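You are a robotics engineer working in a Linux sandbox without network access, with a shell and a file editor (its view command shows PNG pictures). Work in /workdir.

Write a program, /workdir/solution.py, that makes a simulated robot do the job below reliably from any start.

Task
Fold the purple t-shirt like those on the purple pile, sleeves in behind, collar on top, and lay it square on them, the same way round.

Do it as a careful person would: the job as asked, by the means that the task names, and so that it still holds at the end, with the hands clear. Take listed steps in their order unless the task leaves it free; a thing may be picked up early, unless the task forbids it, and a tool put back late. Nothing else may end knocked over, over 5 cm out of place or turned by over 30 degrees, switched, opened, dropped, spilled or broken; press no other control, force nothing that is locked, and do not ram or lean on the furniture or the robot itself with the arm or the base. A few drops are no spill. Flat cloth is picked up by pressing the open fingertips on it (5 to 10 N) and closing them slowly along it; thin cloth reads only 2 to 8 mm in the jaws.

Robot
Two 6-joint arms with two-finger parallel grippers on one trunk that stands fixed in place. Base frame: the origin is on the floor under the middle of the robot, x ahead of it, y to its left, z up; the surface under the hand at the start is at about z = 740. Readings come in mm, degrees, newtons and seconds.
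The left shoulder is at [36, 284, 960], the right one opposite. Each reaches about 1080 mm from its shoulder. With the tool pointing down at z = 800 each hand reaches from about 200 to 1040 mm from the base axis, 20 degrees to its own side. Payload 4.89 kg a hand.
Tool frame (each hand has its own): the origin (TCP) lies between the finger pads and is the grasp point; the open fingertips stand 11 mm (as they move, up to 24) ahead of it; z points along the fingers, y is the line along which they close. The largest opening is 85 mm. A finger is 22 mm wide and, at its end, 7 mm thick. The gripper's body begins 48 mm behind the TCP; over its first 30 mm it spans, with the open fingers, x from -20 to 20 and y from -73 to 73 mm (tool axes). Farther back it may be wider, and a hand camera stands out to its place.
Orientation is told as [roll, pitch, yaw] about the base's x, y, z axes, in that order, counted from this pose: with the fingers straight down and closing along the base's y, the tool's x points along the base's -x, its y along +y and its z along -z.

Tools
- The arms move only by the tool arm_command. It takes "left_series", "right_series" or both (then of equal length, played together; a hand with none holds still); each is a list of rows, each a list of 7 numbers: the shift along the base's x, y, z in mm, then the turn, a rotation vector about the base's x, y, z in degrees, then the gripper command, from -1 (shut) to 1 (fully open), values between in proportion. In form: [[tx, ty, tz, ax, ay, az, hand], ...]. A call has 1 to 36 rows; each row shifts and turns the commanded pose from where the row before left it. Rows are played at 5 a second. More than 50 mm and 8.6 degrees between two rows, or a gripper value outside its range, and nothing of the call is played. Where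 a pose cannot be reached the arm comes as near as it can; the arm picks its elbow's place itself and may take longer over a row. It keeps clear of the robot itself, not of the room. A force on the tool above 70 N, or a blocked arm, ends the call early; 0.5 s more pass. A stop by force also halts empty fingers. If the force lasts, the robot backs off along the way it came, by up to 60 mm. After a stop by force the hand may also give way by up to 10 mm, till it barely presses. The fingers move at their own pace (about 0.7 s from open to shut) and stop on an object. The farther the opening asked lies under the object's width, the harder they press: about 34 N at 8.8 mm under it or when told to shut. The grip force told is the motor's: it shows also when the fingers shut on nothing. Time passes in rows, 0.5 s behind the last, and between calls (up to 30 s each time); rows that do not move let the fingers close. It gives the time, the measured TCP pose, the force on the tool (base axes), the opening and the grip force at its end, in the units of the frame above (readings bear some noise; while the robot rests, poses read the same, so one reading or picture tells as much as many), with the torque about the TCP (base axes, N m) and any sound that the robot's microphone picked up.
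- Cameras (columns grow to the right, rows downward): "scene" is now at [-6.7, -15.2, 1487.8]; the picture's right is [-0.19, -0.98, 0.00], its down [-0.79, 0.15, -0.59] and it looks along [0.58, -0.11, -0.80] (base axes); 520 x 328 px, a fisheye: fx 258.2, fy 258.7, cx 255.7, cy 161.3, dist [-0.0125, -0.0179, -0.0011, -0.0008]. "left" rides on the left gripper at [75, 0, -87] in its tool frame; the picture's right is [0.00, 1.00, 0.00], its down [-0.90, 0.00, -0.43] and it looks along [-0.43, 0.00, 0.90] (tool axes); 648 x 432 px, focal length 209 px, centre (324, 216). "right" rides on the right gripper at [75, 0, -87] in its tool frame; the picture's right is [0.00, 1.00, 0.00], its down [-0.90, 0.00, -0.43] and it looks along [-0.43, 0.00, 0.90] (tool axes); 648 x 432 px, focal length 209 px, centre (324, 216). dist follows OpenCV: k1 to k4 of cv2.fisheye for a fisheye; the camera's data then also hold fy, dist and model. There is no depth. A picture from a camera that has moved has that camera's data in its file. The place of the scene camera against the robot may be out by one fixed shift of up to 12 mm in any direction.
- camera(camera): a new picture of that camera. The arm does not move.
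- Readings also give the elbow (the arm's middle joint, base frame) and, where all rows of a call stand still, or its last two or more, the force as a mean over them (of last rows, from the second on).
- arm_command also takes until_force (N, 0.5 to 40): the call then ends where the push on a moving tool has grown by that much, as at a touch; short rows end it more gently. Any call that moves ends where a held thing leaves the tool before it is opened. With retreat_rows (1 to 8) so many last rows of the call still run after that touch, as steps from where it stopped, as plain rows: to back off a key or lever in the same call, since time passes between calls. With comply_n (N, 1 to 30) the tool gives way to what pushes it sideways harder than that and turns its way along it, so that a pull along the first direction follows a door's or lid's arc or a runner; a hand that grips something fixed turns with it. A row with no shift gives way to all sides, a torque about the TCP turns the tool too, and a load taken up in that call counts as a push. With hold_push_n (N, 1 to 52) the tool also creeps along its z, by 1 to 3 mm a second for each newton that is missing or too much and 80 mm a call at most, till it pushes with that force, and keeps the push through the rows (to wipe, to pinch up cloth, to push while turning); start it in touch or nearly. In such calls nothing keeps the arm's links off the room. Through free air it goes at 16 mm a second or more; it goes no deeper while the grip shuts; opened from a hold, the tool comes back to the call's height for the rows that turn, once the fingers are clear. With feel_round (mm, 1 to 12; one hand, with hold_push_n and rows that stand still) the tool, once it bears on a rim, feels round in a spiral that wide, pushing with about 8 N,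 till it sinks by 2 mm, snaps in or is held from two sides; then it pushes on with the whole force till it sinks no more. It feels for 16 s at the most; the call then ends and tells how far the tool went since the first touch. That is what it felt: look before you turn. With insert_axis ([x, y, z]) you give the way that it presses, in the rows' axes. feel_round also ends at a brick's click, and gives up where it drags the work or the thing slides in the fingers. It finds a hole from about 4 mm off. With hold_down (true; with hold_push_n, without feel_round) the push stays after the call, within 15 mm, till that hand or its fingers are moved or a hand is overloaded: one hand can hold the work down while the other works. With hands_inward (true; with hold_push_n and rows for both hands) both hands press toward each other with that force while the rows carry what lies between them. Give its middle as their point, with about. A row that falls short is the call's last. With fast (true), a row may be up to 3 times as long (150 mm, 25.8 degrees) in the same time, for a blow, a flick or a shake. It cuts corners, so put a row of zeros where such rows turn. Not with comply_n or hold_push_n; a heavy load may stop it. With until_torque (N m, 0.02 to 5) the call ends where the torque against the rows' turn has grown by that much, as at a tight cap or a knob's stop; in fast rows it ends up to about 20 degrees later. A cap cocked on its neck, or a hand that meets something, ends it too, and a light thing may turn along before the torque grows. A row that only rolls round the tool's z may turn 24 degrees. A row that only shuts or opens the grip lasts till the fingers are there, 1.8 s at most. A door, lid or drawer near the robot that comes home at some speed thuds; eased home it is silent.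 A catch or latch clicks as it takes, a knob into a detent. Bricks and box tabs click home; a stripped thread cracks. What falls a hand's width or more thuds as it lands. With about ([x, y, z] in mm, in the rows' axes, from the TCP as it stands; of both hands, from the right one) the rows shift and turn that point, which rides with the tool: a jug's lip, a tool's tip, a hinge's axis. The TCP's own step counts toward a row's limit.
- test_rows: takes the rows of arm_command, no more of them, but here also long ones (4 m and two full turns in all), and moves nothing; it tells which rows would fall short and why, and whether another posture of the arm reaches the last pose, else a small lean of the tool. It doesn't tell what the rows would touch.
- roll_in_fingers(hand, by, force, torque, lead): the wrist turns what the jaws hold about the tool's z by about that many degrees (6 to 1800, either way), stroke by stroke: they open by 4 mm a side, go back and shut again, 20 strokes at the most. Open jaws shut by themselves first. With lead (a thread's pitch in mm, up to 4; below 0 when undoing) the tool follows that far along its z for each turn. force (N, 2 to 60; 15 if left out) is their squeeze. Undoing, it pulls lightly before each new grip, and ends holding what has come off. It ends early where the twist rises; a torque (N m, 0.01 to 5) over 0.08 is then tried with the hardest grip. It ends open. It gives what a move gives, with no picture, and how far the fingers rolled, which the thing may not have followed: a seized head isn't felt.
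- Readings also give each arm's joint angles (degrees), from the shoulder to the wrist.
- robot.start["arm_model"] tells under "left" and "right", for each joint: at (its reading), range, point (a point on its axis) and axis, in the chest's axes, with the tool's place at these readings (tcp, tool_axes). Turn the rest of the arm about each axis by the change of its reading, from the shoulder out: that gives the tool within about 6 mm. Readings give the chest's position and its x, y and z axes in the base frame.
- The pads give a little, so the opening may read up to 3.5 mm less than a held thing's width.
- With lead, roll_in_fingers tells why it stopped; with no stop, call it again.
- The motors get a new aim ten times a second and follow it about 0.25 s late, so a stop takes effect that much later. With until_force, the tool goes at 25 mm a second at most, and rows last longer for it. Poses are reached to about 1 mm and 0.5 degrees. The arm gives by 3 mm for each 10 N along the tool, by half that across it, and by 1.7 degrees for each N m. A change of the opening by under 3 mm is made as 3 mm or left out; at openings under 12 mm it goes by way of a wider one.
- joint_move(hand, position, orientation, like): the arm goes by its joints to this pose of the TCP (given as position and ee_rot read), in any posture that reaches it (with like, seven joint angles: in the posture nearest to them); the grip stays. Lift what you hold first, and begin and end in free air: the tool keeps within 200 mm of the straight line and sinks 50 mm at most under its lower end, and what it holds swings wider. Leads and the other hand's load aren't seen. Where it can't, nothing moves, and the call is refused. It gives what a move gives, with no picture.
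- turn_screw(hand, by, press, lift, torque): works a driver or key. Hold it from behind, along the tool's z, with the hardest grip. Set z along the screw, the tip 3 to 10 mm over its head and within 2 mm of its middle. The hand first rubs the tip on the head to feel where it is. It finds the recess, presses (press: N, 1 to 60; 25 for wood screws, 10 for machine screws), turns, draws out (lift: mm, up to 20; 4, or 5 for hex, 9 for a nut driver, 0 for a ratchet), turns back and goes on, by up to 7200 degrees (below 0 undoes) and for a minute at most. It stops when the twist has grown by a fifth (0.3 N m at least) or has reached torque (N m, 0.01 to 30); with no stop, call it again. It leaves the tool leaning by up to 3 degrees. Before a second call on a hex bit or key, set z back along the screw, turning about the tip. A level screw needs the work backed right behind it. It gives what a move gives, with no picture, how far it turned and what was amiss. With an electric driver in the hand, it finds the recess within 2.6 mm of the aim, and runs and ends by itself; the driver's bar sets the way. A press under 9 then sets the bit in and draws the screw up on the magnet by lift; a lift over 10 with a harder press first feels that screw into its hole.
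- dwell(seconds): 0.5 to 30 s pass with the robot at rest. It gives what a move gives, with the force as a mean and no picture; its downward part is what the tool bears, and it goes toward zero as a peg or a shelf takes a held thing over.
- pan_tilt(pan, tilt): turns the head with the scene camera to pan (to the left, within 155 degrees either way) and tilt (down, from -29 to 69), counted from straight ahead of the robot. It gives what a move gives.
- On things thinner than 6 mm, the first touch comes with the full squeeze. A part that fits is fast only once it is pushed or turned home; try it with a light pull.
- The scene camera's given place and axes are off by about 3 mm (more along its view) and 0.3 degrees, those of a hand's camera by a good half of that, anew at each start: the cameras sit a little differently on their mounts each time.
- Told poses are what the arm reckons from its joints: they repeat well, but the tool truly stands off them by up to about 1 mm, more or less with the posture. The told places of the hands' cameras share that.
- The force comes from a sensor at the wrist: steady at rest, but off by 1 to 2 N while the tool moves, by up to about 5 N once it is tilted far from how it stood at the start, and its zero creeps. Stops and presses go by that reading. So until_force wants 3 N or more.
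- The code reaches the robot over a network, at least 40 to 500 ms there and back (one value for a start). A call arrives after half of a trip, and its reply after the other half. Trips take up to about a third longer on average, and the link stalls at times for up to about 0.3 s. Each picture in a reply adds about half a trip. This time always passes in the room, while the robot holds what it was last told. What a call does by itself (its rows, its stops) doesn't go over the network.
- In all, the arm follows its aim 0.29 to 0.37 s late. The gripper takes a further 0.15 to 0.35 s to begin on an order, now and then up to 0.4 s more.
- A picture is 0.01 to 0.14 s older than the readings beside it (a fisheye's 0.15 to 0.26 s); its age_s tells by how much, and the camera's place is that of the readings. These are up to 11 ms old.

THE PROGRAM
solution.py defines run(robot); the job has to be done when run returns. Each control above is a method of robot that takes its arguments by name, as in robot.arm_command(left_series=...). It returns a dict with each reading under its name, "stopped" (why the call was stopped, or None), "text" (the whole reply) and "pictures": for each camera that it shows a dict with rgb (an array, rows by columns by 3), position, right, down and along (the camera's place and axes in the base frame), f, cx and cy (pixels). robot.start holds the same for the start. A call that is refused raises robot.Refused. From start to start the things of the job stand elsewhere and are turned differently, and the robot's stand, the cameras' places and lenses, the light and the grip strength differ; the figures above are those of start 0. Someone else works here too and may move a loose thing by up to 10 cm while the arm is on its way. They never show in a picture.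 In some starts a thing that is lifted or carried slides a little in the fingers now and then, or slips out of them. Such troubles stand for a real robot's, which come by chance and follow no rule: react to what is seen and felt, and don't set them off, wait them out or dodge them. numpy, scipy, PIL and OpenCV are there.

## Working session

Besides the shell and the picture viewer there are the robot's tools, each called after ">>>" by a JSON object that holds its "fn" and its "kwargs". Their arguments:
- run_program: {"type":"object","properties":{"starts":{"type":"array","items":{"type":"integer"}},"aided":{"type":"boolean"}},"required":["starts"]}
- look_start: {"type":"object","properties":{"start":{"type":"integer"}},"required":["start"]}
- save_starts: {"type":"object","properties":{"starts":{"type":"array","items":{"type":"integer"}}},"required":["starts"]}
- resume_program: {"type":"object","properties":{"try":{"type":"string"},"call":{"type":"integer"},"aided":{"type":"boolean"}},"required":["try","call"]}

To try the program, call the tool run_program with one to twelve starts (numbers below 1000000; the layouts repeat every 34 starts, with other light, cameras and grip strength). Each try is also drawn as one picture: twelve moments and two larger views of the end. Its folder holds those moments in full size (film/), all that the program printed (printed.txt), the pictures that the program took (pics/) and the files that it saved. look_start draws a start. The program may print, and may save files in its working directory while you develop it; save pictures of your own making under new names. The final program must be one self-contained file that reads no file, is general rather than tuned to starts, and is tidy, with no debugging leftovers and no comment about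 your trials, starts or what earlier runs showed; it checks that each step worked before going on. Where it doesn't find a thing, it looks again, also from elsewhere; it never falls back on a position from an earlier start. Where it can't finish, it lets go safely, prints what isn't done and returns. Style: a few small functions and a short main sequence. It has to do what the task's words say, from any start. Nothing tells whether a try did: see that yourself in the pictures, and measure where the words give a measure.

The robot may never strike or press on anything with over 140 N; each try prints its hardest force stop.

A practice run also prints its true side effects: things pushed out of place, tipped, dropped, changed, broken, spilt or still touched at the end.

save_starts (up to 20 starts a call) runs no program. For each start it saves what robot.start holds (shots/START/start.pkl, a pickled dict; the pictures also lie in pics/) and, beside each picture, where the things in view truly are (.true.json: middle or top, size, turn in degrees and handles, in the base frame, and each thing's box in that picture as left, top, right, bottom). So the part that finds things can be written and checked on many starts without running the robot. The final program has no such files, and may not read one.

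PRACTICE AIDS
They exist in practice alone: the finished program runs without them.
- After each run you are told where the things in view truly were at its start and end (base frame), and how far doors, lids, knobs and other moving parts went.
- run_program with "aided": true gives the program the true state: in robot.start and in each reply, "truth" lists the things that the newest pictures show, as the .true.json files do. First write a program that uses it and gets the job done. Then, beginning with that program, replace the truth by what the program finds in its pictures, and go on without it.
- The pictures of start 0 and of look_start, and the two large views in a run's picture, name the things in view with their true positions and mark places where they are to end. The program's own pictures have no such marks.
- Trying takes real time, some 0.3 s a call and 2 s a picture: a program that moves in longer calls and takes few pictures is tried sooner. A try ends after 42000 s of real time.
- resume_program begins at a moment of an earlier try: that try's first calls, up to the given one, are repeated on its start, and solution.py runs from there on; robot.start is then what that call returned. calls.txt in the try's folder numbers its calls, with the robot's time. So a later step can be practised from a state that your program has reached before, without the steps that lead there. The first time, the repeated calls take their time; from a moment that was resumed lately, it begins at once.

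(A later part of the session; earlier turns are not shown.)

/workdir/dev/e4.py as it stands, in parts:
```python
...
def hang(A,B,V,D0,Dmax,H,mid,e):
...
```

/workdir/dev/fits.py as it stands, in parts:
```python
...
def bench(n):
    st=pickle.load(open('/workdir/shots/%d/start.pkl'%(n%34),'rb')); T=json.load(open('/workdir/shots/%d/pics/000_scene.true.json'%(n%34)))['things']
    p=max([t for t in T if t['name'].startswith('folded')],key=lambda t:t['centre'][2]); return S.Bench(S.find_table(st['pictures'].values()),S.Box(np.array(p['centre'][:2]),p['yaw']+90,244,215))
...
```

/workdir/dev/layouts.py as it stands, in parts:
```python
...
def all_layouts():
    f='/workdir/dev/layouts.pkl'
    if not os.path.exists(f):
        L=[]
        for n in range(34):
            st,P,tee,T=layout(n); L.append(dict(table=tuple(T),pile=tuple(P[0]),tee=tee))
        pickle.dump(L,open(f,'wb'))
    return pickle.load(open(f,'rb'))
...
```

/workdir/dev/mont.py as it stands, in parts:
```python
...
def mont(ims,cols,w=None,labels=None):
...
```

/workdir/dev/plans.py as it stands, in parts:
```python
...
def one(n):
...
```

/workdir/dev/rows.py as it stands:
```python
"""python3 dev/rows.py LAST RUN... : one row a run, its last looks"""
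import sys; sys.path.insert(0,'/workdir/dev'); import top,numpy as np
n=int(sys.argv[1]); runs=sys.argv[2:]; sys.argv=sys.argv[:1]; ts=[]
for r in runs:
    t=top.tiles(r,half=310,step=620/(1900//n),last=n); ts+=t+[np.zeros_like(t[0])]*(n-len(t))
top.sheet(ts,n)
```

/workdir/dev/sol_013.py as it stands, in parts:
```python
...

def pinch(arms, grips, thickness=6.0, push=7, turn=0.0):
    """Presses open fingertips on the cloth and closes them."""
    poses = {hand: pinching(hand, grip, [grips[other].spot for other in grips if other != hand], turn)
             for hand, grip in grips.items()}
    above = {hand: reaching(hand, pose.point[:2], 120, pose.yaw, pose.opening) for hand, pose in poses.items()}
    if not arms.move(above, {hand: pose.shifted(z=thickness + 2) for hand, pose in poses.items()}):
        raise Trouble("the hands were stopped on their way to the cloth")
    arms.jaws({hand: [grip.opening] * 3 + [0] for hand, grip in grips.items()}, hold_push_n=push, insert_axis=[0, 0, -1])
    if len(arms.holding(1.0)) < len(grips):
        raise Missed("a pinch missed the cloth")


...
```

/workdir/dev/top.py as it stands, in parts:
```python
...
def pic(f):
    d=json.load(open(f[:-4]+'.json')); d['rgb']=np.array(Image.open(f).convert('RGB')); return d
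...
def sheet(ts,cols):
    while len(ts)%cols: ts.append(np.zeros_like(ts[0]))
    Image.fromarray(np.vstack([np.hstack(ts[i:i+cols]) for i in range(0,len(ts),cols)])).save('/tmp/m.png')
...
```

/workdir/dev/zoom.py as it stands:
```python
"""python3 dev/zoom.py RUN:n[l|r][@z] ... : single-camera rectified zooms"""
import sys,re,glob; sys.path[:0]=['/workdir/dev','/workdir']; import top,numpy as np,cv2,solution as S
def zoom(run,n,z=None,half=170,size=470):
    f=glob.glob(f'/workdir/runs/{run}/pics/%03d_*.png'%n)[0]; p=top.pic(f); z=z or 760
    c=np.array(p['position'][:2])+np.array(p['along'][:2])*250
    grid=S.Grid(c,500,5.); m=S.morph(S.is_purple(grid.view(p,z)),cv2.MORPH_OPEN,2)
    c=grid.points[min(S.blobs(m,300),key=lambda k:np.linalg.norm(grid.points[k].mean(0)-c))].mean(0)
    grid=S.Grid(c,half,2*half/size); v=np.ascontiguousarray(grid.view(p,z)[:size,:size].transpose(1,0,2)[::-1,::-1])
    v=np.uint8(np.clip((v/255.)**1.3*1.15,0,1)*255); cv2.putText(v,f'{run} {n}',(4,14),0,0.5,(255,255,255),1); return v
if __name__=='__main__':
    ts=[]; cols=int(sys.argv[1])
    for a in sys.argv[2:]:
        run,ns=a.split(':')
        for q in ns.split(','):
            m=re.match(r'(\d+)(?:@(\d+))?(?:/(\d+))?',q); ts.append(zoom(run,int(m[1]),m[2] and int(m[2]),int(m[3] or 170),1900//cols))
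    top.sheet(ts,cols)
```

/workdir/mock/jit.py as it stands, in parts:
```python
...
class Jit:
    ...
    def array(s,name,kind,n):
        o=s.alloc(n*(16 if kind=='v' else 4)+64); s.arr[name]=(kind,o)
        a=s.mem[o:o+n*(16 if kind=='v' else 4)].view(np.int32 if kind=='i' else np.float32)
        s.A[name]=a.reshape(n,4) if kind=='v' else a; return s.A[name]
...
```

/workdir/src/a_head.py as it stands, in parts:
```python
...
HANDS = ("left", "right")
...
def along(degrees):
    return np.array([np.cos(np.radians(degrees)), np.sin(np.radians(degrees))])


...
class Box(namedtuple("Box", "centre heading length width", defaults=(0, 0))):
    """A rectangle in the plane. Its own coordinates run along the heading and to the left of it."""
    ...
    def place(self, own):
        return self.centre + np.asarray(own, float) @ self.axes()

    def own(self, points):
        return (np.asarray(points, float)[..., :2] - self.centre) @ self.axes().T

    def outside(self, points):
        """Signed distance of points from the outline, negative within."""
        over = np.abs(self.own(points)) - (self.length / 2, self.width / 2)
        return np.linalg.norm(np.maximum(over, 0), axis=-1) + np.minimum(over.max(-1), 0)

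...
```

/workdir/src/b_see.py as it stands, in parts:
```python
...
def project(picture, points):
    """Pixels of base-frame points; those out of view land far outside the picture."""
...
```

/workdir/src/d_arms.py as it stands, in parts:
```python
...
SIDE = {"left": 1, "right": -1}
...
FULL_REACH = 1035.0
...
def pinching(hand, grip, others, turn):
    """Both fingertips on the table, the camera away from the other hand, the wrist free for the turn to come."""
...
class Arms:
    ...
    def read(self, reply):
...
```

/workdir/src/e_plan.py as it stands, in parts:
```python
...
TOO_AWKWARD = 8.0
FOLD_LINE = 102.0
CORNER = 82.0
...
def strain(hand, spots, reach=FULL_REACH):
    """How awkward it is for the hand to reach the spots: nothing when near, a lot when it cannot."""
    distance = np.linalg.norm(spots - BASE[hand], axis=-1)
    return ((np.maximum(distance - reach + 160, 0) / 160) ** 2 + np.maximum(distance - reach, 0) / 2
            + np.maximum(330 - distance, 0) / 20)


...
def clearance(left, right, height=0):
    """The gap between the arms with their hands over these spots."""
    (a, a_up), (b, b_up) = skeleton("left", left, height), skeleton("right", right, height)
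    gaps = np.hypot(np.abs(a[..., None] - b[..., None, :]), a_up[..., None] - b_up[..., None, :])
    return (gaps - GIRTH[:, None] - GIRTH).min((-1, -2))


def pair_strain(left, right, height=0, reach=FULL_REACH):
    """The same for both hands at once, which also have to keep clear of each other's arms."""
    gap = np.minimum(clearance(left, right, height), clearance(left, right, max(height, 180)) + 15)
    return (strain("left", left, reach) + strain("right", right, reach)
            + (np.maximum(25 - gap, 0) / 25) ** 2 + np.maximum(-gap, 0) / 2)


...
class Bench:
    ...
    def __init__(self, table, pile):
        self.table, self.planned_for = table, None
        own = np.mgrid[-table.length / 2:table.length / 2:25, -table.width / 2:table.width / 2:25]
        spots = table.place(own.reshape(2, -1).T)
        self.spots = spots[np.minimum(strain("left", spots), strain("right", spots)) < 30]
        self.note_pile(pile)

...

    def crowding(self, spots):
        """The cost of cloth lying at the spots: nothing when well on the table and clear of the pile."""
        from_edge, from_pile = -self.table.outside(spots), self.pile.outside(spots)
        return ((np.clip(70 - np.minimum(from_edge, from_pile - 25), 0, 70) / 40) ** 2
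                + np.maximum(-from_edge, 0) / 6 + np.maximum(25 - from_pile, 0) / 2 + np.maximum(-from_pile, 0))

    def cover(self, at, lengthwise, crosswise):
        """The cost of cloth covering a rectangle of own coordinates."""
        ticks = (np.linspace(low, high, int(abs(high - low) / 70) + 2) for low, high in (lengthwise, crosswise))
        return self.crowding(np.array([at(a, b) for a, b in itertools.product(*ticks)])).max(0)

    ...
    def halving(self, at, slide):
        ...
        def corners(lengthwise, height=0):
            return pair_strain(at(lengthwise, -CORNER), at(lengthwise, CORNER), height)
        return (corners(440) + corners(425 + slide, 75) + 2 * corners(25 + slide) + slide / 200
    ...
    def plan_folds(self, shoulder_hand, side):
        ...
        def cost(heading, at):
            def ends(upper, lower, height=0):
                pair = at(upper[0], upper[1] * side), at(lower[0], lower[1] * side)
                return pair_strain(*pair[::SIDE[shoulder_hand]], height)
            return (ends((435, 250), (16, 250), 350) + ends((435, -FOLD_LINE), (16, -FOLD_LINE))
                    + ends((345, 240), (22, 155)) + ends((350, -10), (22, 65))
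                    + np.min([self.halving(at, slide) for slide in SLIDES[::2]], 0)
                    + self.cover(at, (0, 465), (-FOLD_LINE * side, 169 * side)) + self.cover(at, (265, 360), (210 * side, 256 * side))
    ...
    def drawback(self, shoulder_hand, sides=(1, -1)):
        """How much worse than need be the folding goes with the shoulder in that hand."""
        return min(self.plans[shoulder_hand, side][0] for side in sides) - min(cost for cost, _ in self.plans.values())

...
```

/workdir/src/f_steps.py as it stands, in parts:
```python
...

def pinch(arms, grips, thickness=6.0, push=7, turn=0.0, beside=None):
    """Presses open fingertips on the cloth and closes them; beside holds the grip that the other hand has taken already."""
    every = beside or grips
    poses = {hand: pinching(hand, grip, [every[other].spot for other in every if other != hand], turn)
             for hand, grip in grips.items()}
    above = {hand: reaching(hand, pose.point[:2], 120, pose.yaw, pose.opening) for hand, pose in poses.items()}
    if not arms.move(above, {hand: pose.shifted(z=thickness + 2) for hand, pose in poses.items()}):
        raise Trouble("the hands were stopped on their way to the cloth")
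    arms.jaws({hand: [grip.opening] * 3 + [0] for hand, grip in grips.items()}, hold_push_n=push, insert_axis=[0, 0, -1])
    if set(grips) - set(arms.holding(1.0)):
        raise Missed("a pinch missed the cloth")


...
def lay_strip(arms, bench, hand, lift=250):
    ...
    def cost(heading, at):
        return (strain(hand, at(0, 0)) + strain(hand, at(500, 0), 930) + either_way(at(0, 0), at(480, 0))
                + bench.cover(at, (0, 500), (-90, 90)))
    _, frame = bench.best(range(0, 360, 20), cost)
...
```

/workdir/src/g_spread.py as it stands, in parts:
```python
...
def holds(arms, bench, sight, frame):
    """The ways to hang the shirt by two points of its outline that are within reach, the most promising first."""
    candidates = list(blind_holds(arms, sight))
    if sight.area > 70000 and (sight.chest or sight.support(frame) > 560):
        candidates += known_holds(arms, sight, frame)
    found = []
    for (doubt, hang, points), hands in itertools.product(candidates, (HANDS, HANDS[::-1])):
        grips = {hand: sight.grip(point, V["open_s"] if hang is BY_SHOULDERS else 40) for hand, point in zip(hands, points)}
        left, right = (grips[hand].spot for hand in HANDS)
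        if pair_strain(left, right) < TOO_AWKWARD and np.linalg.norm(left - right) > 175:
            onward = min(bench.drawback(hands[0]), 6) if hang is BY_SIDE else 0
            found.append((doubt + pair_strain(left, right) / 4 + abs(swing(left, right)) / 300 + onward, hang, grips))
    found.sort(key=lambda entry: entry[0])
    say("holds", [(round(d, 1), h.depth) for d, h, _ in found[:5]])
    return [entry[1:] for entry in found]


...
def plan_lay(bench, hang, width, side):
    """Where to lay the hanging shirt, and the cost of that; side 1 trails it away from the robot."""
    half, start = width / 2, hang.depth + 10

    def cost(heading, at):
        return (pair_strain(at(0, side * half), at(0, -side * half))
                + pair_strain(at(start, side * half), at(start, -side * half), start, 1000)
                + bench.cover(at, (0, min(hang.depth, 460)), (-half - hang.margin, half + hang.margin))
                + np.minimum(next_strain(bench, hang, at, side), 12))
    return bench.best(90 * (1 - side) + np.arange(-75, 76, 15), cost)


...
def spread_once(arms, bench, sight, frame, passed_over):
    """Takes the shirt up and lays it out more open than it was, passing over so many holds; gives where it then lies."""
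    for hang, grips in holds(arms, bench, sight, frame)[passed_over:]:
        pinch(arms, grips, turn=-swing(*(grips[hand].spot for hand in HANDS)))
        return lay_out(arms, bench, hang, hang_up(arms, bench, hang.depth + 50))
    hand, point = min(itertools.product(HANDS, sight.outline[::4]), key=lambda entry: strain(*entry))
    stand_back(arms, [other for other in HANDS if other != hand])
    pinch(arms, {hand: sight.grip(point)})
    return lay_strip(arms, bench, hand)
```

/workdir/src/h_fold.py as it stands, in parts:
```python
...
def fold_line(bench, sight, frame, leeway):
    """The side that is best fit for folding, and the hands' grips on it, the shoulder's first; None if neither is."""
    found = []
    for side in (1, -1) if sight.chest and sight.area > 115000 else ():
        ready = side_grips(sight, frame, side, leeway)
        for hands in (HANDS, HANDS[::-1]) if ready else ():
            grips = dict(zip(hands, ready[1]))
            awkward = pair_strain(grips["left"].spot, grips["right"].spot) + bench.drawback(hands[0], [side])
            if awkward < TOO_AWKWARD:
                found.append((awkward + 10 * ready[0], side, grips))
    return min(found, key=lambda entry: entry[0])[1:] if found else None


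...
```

View /tmp/m.png

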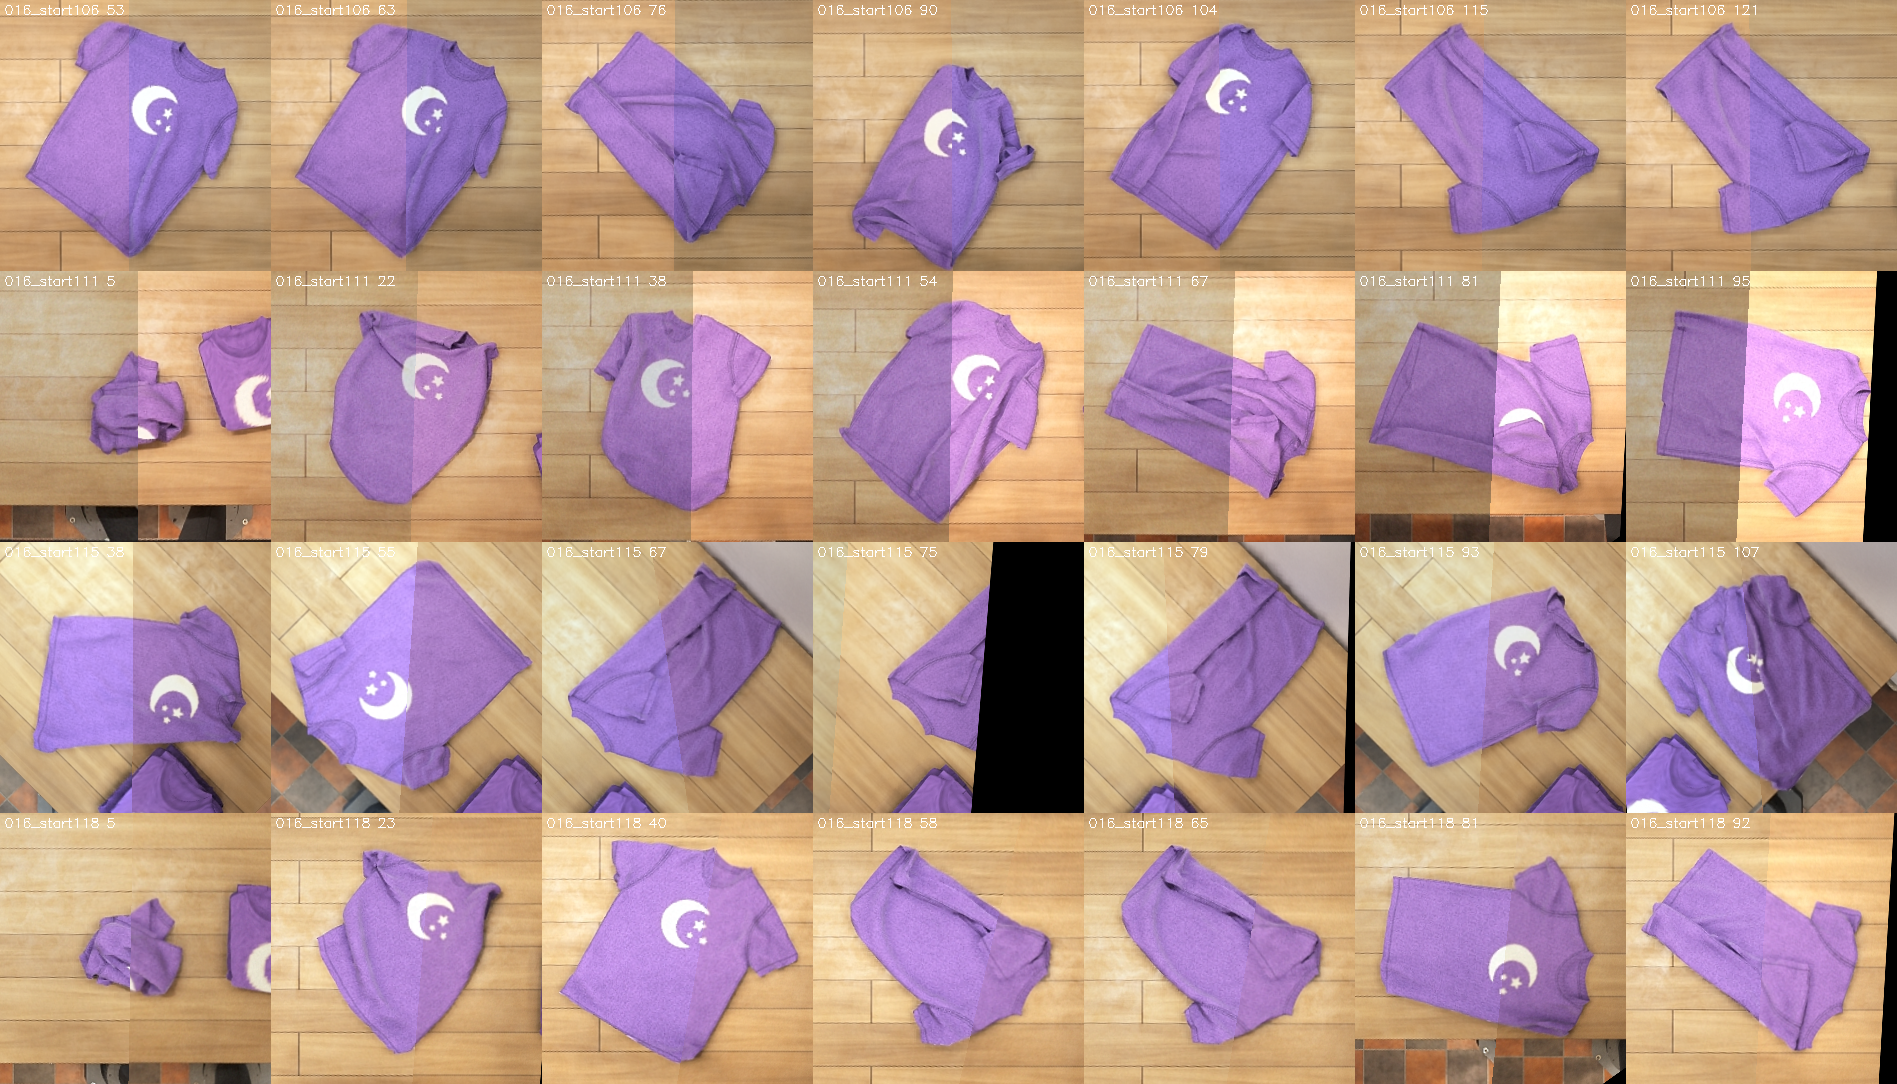

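```bash
cd /workdir
cat > dev/cal2.py <<'E'
import re,glob,sys,numpy as np; sys.path.insert(0,'/workdir'); import solution as S
from scipy.spatial.transform import Rotation
rows=[]
for f in sorted(glob.glob('/workdir/runs/01[2356]*/log.txt')):
    L=open(f).read().split('\n')
    for i,l in enumerate(L):
        m=re.match(r'#(\d+) arm_co.*? l\((.*?)\|(.*?)\|.*? r\((.*?)\|(.*?)\|',l)
        if not m: continue
        v=[np.array(x.split(),float) for x in m.groups()[1:]]
        nxt=' '.join(L[i:i+3]); bad='other arm' in l or ('meet the other' in L[i+1])
        P=[Rotation.from_euler('xyz',r,degrees=True).apply([0,0,-1]) for r in v[1::2]]
        tips=[p+22*d for p,d in zip(v[::2],P)]; wr=[t-264*d for t,d in zip(tips,P)]
        g0=S.clearance(tips[0][:2],tips[1][:2],tips[0][2]-740); g1=S.clearance(wr[0][:2],wr[1][:2],wr[0][2]-264-740)
        rows.append((bad,g0,g1,f.split('/')[-2],m[1],np.degrees(np.arccos(-P[0][2])),np.degrees(np.arccos(-P[1][2])),tips[0].round(),tips[1].round()))
for r in rows:
    if r[0]: print('BAD %5.0f %5.0f'%r[1:3],r[3],r[4],'%.0f %.0f'%r[5:7],*r[7:])
ok=sorted((r for r in rows if not r[0]),key=lambda r:r[2])
for r in ok[:45]: print('ok  %5.0f %5.0f'%r[1:3],r[3],r[4],'%.0f %.0f'%r[5:7],*r[7:])
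E
python3 dev/cal2.py; python3 - <<'E'
import sys;sys.path[:0]=['/workdir/dev','/workdir/mock','/workdir']
from layouts import all_layouts
import numpy as np
for n,l in enumerate(all_layouts()):
    c,h,L,W=l['table']; print(n,np.round(c),round(h),round(L),round(W),end=' | ')
E
grep -h -i -E "wall|table" start0/pics/000_scene.json | head -3; cat runs/016_start115/printed.txt | tail -5
```

```text
BAD   -44   -44 012_start4 43 0 0 [694.  39. 886.] [304. 145. 881.]
BAD   -44   -44 012_start4 44 0 0 [695.  40. 887.] [304. 144. 881.]
BAD   -47   -43 012_start4 46 1 0 [701.  44. 893.] [310. 141. 888.]
BAD   -66   -61 012_start4 48 1 0 [700.  44. 928.] [309. 141. 892.]
BAD   -41   -41 012_start4 53 0 0 [716.  62. 885.] [315. 133. 875.]
BAD   -53   -53 012_start4 56 0 0 [716.  62. 909.] [315. 133. 884.]
BAD    15   -34 013_start17 48 35 35 [752. 312. 778.] [358. 238. 773.]
BAD   -41   -41 013_start26 32 0 0 [740. 260. 924.] [350. 231. 919.]
BAD   -53   -53 013_start26 35 0 0 [740. 261. 947.] [350. 230. 918.]
BAD   -40   -41 013_start26 40 0 1 [736. 268. 926.] [349. 239. 918.]
BAD   -53   -55 013_start26 43 0 2 [737. 269. 951.] [351. 240. 926.]
BAD    63   -34 016_start102 35 31 31 [688. 362. 763.] [329. 155. 759.]
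BAD    63   -43 016_start102 37 31 31 [681. 373. 784.] [329. 156. 759.]
BAD    58   -40 016_start106 54 26 26 [660. 439. 784.] [341. 180. 776.]
BAD    58   -40 016_start106 55 26 26 [660. 438. 784.] [341. 180. 776.]
BAD    59   -48 016_start106 57 26 26 [650. 451. 816.] [340. 181. 778.]
BAD    72   -12 016_start111 46 25 25 [551. 534. 784.] [352. 184. 786.]
BAD    74   -13 016_start118 68 30 29 [741. 637. 768.] [480. 325. 767.]
ok    -47   -43 012_start4 47 1 0 [701.  44. 892.] [309. 140. 888.]
ok     59   -39 016_start106 56 26 26 [660. 438. 784.] [342. 180. 776.]
ok    -34   -35 013_start26 41 0 2 [736. 268. 916.] [351. 240. 908.]
ok    -34   -35 013_start26 42 0 2 [736. 268. 916.] [351. 240. 908.]
ok    -35   -35 012_start4 54 0 0 [716.  62. 874.] [315. 134. 864.]
ok    -35   -35 012_start4 55 0 0 [716.  62. 874.] [315. 134. 864.]
ok     63   -35 016_start102 36 31 31 [688. 362. 763.] [329. 156. 758.]
ok    -35   -35 013_start26 33 0 0 [740. 261. 912.] [350. 231. 909.]
ok    -35   -35 013_start26 34 0 0 [740. 261. 912.] [350. 231. 909.]
ok     26   -20 013_start17 47 35 35 [759. 293. 754.] [360. 222. 750.]
ok     27   -19 013_start17 46 35 35 [758. 292. 753.] [360. 221. 749.]
ok     60   -18 012_start15 44 35 35 [752. 436. 750.] [408. 238. 748.]
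ok     60   -18 012_start15 45 35 35 [751. 436. 750.] [408. 237. 749.]
ok     61   -15 015_start24 12 35 36 [732. 301. 752.] [346. 160. 751.]
ok     34   -13 016_start122 90 0 19 [581. 371. 750.] [721. 287. 749.]
ok     32   -13 016_start122 89 0 18 [581. 371. 756.] [720. 288. 759.]
ok     61   -12 015_start24 11 35 35 [733. 300. 752.] [346. 159. 749.]
ok     73   -11 016_start111 47 25 25 [551. 534. 784.] [352. 183. 786.]
ok     34   -11 016_start127 65 0 16 [678. 285. 755.] [805. 182. 760.]
ok     34   -11 016_start127 66 0 16 [678. 285. 749.] [805. 182. 751.]
ok     77   -11 016_start118 69 29 29 [743. 632. 769.] [483. 321. 769.]
ok     -6    -6 013_start11 21 0 0 [669. 309. 745.] [485. 236. 744.]
ok     -5    -5 012_start17 70 0 0 [730. 296. 863.] [342. 227. 863.]
ok     -4    -4 013_start11 20 0 0 [669. 310. 748.] [483. 236. 749.]
ok     -2    -2 015_start24 22 0 0 [794. 155. 858.] [449. 140. 861.]
ok     -0    -0 013_start22 21 0 0 [680. 329. 745.] [500. 240. 746.]
ok      2     2 013_start22 20 0 0 [681. 329. 748.] [498. 240. 747.]
ok     -0     2 016_start111 21 nan 1 [672. 414. 747.] [505. 301. 744.]
ok      4     4 016_start111 20 nan 0 [672. 416. 748.] [503. 300. 748.]
ok      6     6 016_start133 8 0 0 [572. -36. 749.] [778. -55. 748.]
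ok      6     6 016_start133 9 0 0 [572. -36. 748.] [778. -55. 746.]
ok      9     9 013_start26 20 0 0 [666. 318. 748.] [470. 234. 749.]
ok      7    10 013_start26 21 0 1 [666. 318. 745.] [472. 234. 744.]
ok     60    15 013_start11 33 0 24 [518. 341. 745.] [742. 301. 748.]
ok     15    15 013_start24 27 0 0 [625. 442. 865.] [392. 380. 865.]
ok     52    17 016_start115 33 0 30 [614. 210. 744.] [890. 168. 750.]
ok     52    18 016_start115 32 0 29 [613. 210. 748.] [889. 168. 755.]
ok     61    18 013_start11 32 0 24 [517. 342. 747.] [742. 300. 754.]
ok     19    19 012_start4 41 0 0 [694.  39. 750.] [304. 145. 749.]
ok     21    21 013_start5 21 0 0 [691. 321. 746.] [498. 217. 745.]
ok     23    21 013_start15 27 0 7 [709. 479. 865.] [469. 411. 865.]
ok     21    21 013_start15 21 0 0 [770. 368. 747.] [537. 330. 747.]
ok     22    22 012_start4 42 0 0 [694.  39. 744.] [305. 146. 744.]
ok     92    22 012_start0 75 35 35 [316. -58. 749.] [ 708. -128.  749.]
ok     92    22 012_start0 76 35 35 [316. -58. 749.] [ 708. -128.  750.]
0 [640. 342.] 90 1632 816 | 1 [1000.   98.] 45 1416 816 | 2 [626. 204.] 90 1164 732 | 3 [842. -48.] 90 1584 804 | 4 [617. 285.] 89 1428 768 | 5 [686. 264.] 90 1380 804 | 6 [1084.  121.] 47 1464 816 | 7 [830. 386.] 92 1644 804 | 8 [644. 450.] 90 1644 816 | 9 [638. 342.] 90 1332 804 | 10 [644. 294.] 90 1344 804 | 11 [656. 288.] 90 1428 792 | 12 [787. 360.] 90 1488 816 | 13 [1005.  195.] 46 1488 804 | 14 [828. 157.] 90 1572 804 | 15 [727. 408.] 91 1668 828 | 16 [740. 540.] 90 1548 804 | 17 [639. 145.] 90 1356 804 | 18 [718. 179.] 90 1320 768 | 19 [710. 570.] 90 1500 780 | 20 [791. 322.] 90 1392 804 | 21 [740. 239.] 90 1344 816 | 22 [638. 118.] 92 1320 816 | 23 [975.  65.] 45 1344 804 | 24 [656. 234.] 90 1548 804 | 25 [603. 257.] 90 1392 804 | 26 [609.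 401.] 90 1644 816 | 27 [692. 378.] 90 1428 816 | 28 [1049.   -8.] 44 1356 828 | 29 [602. 498.] 90 1536 804 | 30 [609. 250.] 90 1452 804 | 31 [740. 120.] 90 1296 804 | 32 [ 904. -345.] 45 1128 792 | 33 [692. 342.] 90 1548 804 | Not done: the shirt could not be folded/workdir/dev/cal2.py:14: RuntimeWarning: invalid value encountered in arccos
  rows.append((bad,g0,g1,f.split('/')[-2],m[1],np.degrees(np.arccos(-P[0][2])),np.degrees(np.arccos(-P[1][2])),tips[0].round(),tips[1].round()))
```

View /workdir/runs/016_start115/film.png

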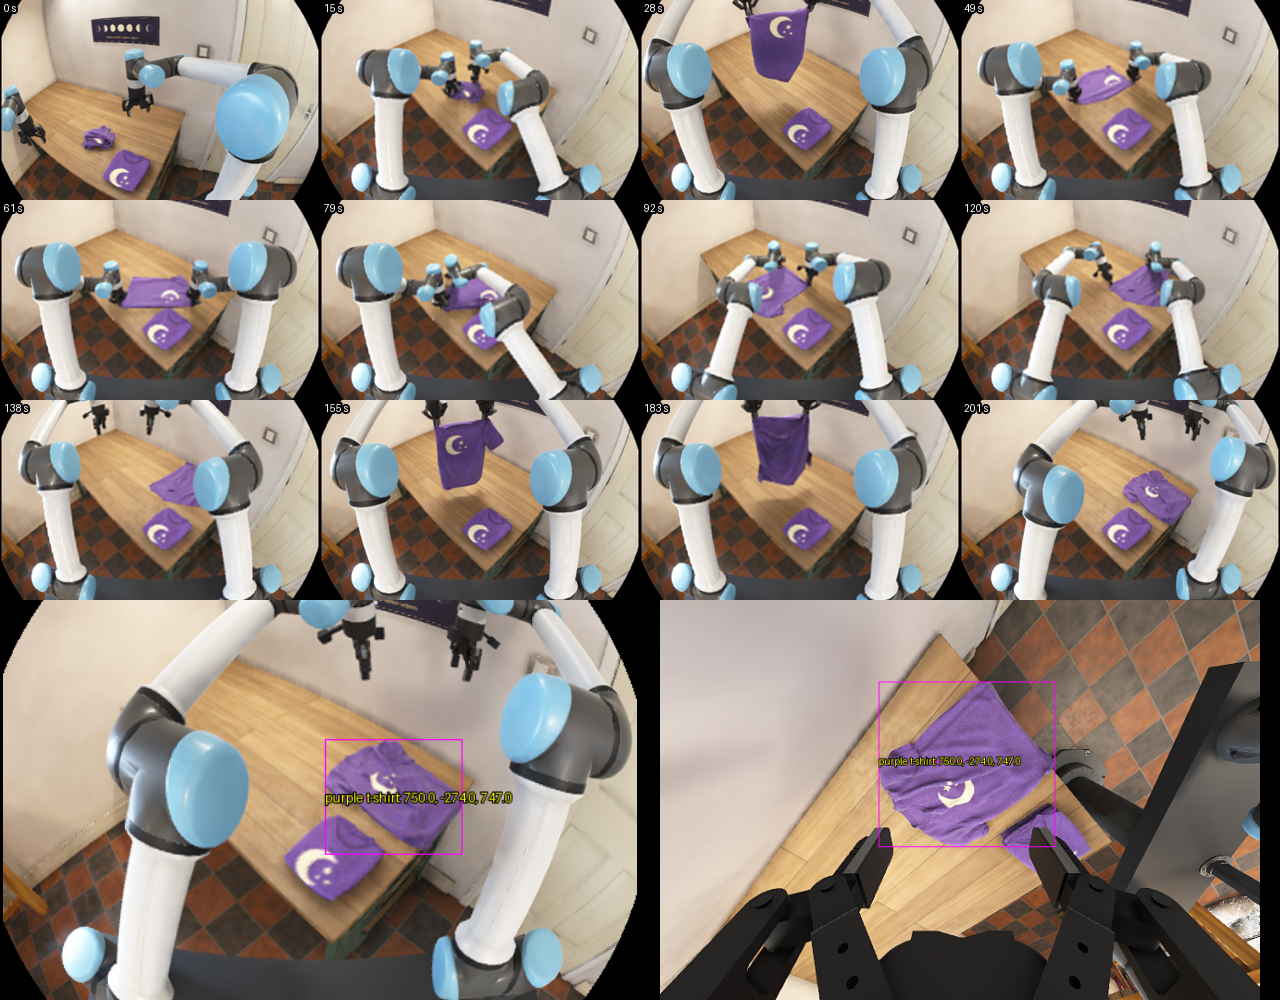

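```bash
cd /workdir; rm -f /tmp/m.png; python3 - <<'E'
import sys,glob,re; sys.path[:0]=['dev','.']
import top,solution as S,numpy as np,cv2
ts=[]
for run,n in (('015_start24',89),('016_start122',92),('016_start127',61),('016_start133',63),('016_start102',63)):
    L=open(f'runs/{run}/log.txt').read(); m=re.search(r'== strip Box\(centre=array\(\[(.*?)\]\), heading=(.*?), length=(.*?),',L)
    B=S.Box(np.array(m[1].split(','),float),float(m[2])); ln=float(m[3])
    for k in (0,1):
        p=top.pic(glob.glob(f'runs/{run}/pics/%03d_*.png'%(n+k))[0])
        a,b=np.meshgrid(np.linspace(500,200,380),np.linspace(150,-150,380),indexing='ij')
        P=B.place(np.stack([a-ln/2,b],-1)); u=S.project(p,np.dstack([P,np.full(a.shape,750)]).astype(np.float32))
        v=cv2.remap(p['rgb'],u,None,cv2.INTER_CUBIC); g=v.astype(np.float32); g=g+1.5*(cv2.GaussianBlur(g,(0,0),1.5)-cv2.GaussianBlur(g,(0,0),12)); v=np.uint8(g.clip(0,255))
        for y in (82,-82):
            for x in (425,463): cv2.drawMarker(v,(int((150-y)/300*380),int((500-x)/300*380)),(255,255,0),0,8)
        ts.append(v)
top.sheet(ts[::2]+ts[1::2],5)
E
```

```text
(no output)
```

View /tmp/m.png

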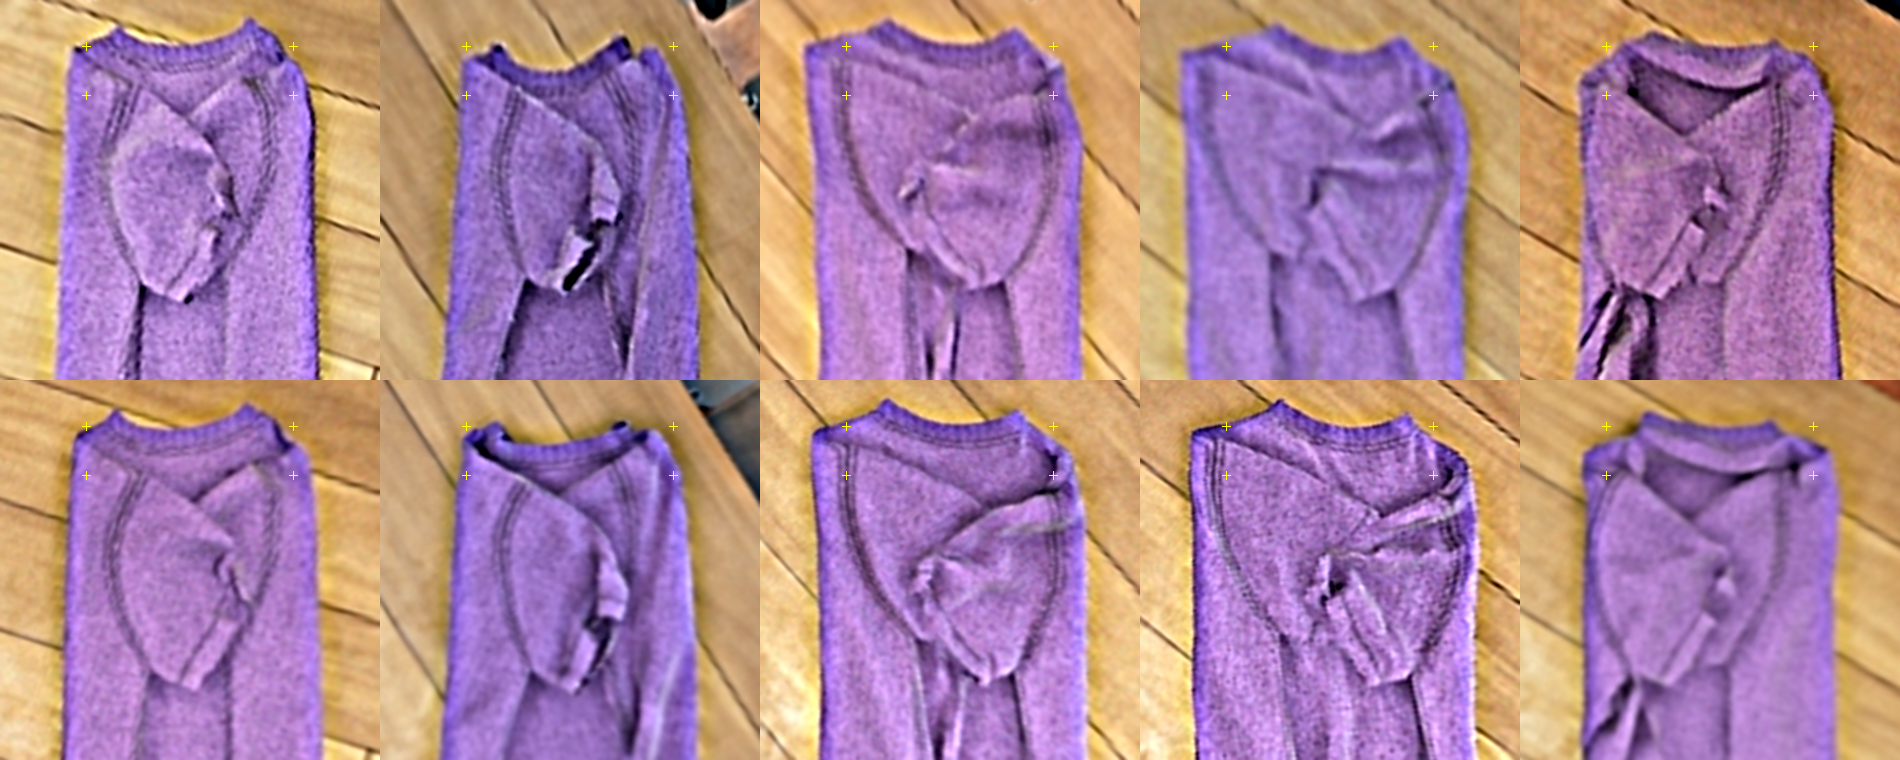

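```bash
cd /workdir; cat > dev/sub.py <<'E'
def sub(f,*pairs):
    f='/workdir/'+f; s=open(f).read()
    for a,b in zip(pairs[::2],pairs[1::2]):
        assert s.count(a)==1,(f,a,s.count(a)); s=s.replace(a,b)
    open(f,'w').write(s)
def swap(f,start,end,new):
    f='/workdir/'+f; s=open(f).read(); i=s.index(start); j=s.index(end,i+1) if end else len(s)
    open(f,'w').write(s[:i]+new+s[j:])
E
python3 - <<'E'
import sys; sys.path.insert(0,'dev')
from sub import *
sub('src/e_plan.py',
'''def pair_strain(left, right, height=0, reach=FULL_REACH):
    """The same for both hands at once, which also have to keep clear of each other's arms."""
    gap = np.minimum(clearance(left, right, height), clearance(left, right, max(height, 180)) + 15)
    return (strain("left", left, reach) + strain("right", right, reach)
            + (np.maximum(25 - gap, 0) / 25) ** 2 + np.maximum(-gap, 0) / 2)
''','''def tightness(gap):
    return (np.maximum(25 - gap, 0) / 25) ** 2 + np.maximum(-gap, 0) / 2


def pair_strain(left, right, height=0, reach=FULL_REACH):
    """How awkward it is for both hands at once, which also have to keep clear of each other's arms."""
    gap = np.minimum(clearance(left, right, height), clearance(left, right, max(height, 180)) + 15)
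    return strain("left", left, reach) + strain("right", right, reach) + tightness(gap)
''',
'''        self.table, self.planned_for = table, None
''','''        self.table, self.planned_for = table, None
        away = np.sign(table.own(pile.centre)[0]), np.sign(table.own((0, 0))[1])
        self.room = Box(table.place(np.multiply(away, 1000)), table.heading, table.length + 2000, table.width + 2000)
''',
'''    def crowding(self, spots):
        """The cost of cloth lying at the spots: nothing when well on the table and clear of the pile."""
        from_edge, from_pile = -self.table.outside(spots), self.pile.outside(spots)
''','''    def near_wall(self, *spots):
        """The cost of hands over the spots, as walls may stand behind the table and at the end away from the pile."""
        return sum(np.maximum(self.room.outside(spot) + 135, 0) / 2 for spot in spots)

    def crowding(self, spots):
        """The cost of cloth lying at the spots: nothing when well on the table and clear of the pile."""
        from_edge, from_pile = np.minimum(-self.table.outside(spots), -self.room.outside(spots) - 70), self.pile.outside(spots)
''',
'''            def ends(upper, lower, height=0):
                pair = at(upper[0], upper[1] * side), at(lower[0], lower[1] * side)
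                return pair_strain(*pair[::SIDE[shoulder_hand]], height)
            return (ends((435, 250), (16, 250), 350) + ends((435, -FOLD_LINE), (16, -FOLD_LINE))
                    + ends((345, 240), (22, 155)) + ends((350, -10), (22, 65))
''','''            def pair(upper, lower):
                return (at(upper[0], upper[1] * side), at(lower[0], lower[1] * side))[::SIDE[shoulder_hand]]

            def ends(upper, lower, height=0):
                return pair_strain(*pair(upper, lower), height) + self.near_wall(*pair(upper, lower))
            return (ends((435, 260), (16, 260), 350) + ends((435, -FOLD_LINE), (16, -FOLD_LINE))
                    + tightness(clearance(*pair((435, -FOLD_LINE - 115), (16, -FOLD_LINE - 115)), 30))
                    + ends((345, 240), (22, 155)) + ends((350, -10), (22, 65))
''',
"            return pair_strain(at(lengthwise, -CORNER), at(lengthwise, CORNER), height)","            pair = at(lengthwise, -CORNER), at(lengthwise, CORNER)\n            return pair_strain(*pair, height) + self.near_wall(*pair)",
)
sub('src/g_spread.py',
"        if pair_strain(left, right) < TOO_AWKWARD and","        if pair_strain(left, right) + bench.near_wall(left, right) / 2 < TOO_AWKWARD and",
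"""    half, start = width / 2, hang.depth + 10

    def cost(heading, at):
        return (pair_strain(at(0, side * half), at(0, -side * half))
                + pair_strain(at(start, side * half), at(start, -side * half), start, 1000)
""","""    half, start = width / 2, hang.depth + 10

    def cost(heading, at):
        first, last = ((at(a, side * half), at(a, -side * half)) for a in (start, 0))
        return (pair_strain(*first, start, 1000) + pair_strain(*last) + bench.near_wall(*first, *last)
""",
"key=lambda entry: strain(*entry))","key=lambda entry: strain(*entry) + bench.near_wall(entry[1]))")
sub('src/f_steps.py',
"                + bench.cover(at, (0, 500), (-90, 90)))","                + bench.cover(at, (0, 500), (-90, 90)) + bench.near_wall(at(0, 0), at(500, 0)))",
'''def pinch(arms, grips, thickness=6.0, push=7, turn=0.0, beside=None):
    """Presses open fingertips on the cloth and closes them; beside holds the grip that the other hand has taken already."""
    every = beside or grips
    poses = {hand: pinching(hand, grip, [every[other].spot for other in every if other != hand], turn)
''','''def pinch(arms, grips, thickness=6.0, push=7, turn=0.0):
    """Presses open fingertips on the cloth and closes them."""
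    poses = {hand: pinching(hand, grip, [grips[other].spot for other in grips if other != hand], turn)
''')
sub('src/h_fold.py',
"pair_strain(grips[\"left\"].spot, grips[\"right\"].spot) + bench.drawback(hands[0], [side])","pair_strain(*spots) + bench.near_wall(*spots) / 2 + bench.drawback(hands[0], [side])",
"            awkward =","            spots = [grips[hand].spot for hand in HANDS]\n            awkward =")
E
python3 dev/mk.py dev/tail.py; cat > /tmp/p2.py <<'E'
import sys;sys.path[:0]=['/workdir/dev']
import plans; from plans import *
L=all_layouts()
def moved(a):
    n,d=a; l=dict(L[n]); T=S.Box(*l['table']); c=np.array(l['pile'][0])+d*S.along(l['table'][1]-90); l['pile']=(c,)+tuple(l['pile'][1:]); plans.all_layouts=lambda:{n:l}
    return one(n)
A=[(n,d) for n in (1,6,13,23,28,32) for d in (0,280)]
R=Pool(2).map(moved,A)
for a,(t,_) in zip(A,R): print(a,t)
cv2.imwrite('/tmp/m.png',mont(sum((i for _,i in R[1::2]),[]),6,None,[n for n,_ in A[1::2] for _ in range(6)]))
E
rm -f /tmp/m.png; python3 /tmp/p2.py; cp /tmp/m.png /tmp/m2.png; sed -i 's/Pool(8)/Pool(2)/' dev/plans.py; python3 dev/plans.py 0 2 3 7 9 12 14 16 19 20 25 29; cp /tmp/m2.png /tmp/m.png
```

```text
(1, 0) 1 t3.4  59.4 18.7 | 44.1  8.4 | 31.5  4.2 | 15.7  5.4 | 18.8 18.2  3.9  5.2
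(1, 280) 1 t3.7  20.6 10.5 | 17.9  7.1 |  8.4  3.9 |  6.3  3.4 |  2.2  6.9  2.7  3.5
(6, 0) 6 t2.9 109.4 28.0 | 97.3 21.0 | 66.7 18.2 | 41.7 18.6 | 24.5 54.5 14.1 13.7
(6, 280) 6 t3.4  22.4 12.2 | 18.1 11.9 |  7.9 10.8 |  6.0  3.9 |  7.6 14.9  5.0  4.9
(13, 0) 13 t2.9  62.8 15.7 | 33.8  5.5 | 13.9  3.9 |  7.4  2.6 | 21.0 29.7  4.3  4.7
(13, 280) 13 t2.5  24.8 10.5 | 16.9  5.1 |  5.5  4.9 |  7.2  2.6 |  3.9 19.5  3.8  4.7
(23, 0) 23 t3.2  68.5 22.4 | 58.4  9.6 | 34.7  4.6 | 21.5  7.5 | 27.5 20.4  6.4  6.7
(23, 280) 23 t2.7  23.4 12.5 | 17.3 10.5 | 10.2  4.9 |  9.6  4.8 |  3.2  9.5  3.5  4.6
(28, 0) 28 t2.3  92.0 34.2 | 70.4 22.5 | 52.8 17.5 | 44.4 20.5 | 21.1 31.2 23.0 16.4
(28, 280) 28 t2.3  23.5 13.7 | 20.8 13.5 | 11.8 10.1 | 14.9  7.1 |  4.5 12.6  5.8  6.3
(32, 0) 32 t2.3  25.8 11.6 | 14.6  4.6 | 14.9  7.7 |  7.5  3.4 |  7.7  7.7 47.7 23.6
(32, 280) 32 t2.2  25.8 20.5 | 14.6 12.8 | 14.5  7.7 |  7.7  8.7 |  7.7  8.4 47.7 20.6
any+- | hem | shoulders | side | left+- right+-
0 t10.8   0.3  0.0 |  0.0  0.0 |  0.2  0.7 |  0.0  0.0 |  0.2  0.6  0.7  0.7
2 t3.7   1.2  0.7 |  2.7  1.5 |  0.6  1.7 |  0.0  0.0 |  1.0  3.0  1.9  1.9
3 t6.4   1.6  0.2 |  1.5  0.4 |  1.7  1.2 |  0.2  0.0 |  2.0  2.8  2.7  1.9
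7 t5.8   2.7  0.5 |  2.6  0.7 |  5.2  2.8 |  0.5  0.2 |  6.0 19.5  2.7  2.4
9 t4.5   0.8  0.5 |  0.3  0.0 |  0.6  3.3 |  0.0  0.0 |  1.6  8.8  2.0  3.2
12 t5.1   1.7  0.4 |  1.7  0.6 |  6.1  5.3 |  0.3  0.1 |  7.2 18.8  2.1  2.7
14 t3.9   1.3  0.1 |  1.3  0.3 |  1.7  1.1 |  0.1  0.0 |  2.1  4.3  2.4  1.7
16 t3.9   2.3  0.7 |  2.8  0.8 | 12.2  7.3 |  0.5  0.2 | 15.4 39.0  4.2  7.9
19 t4.6   3.0  1.2 |  2.2  1.0 | 10.8  7.2 |  0.5  0.2 | 13.0 51.6  5.5  9.7
20 t3.8   2.0  0.4 |  2.1  0.6 |  5.7  6.9 |  0.4  0.2 |  6.9 22.8  2.3  2.9
25 t5.9   0.7  0.3 |  0.1  0.0 |  0.1  0.8 |  0.0  0.0 |  0.3  0.5  1.1  1.0
29 t5.5   0.8  0.4 |  0.1  0.1 |  2.1  0.9 |  0.0  0.0 |  2.7  4.6  2.1  2.1
```

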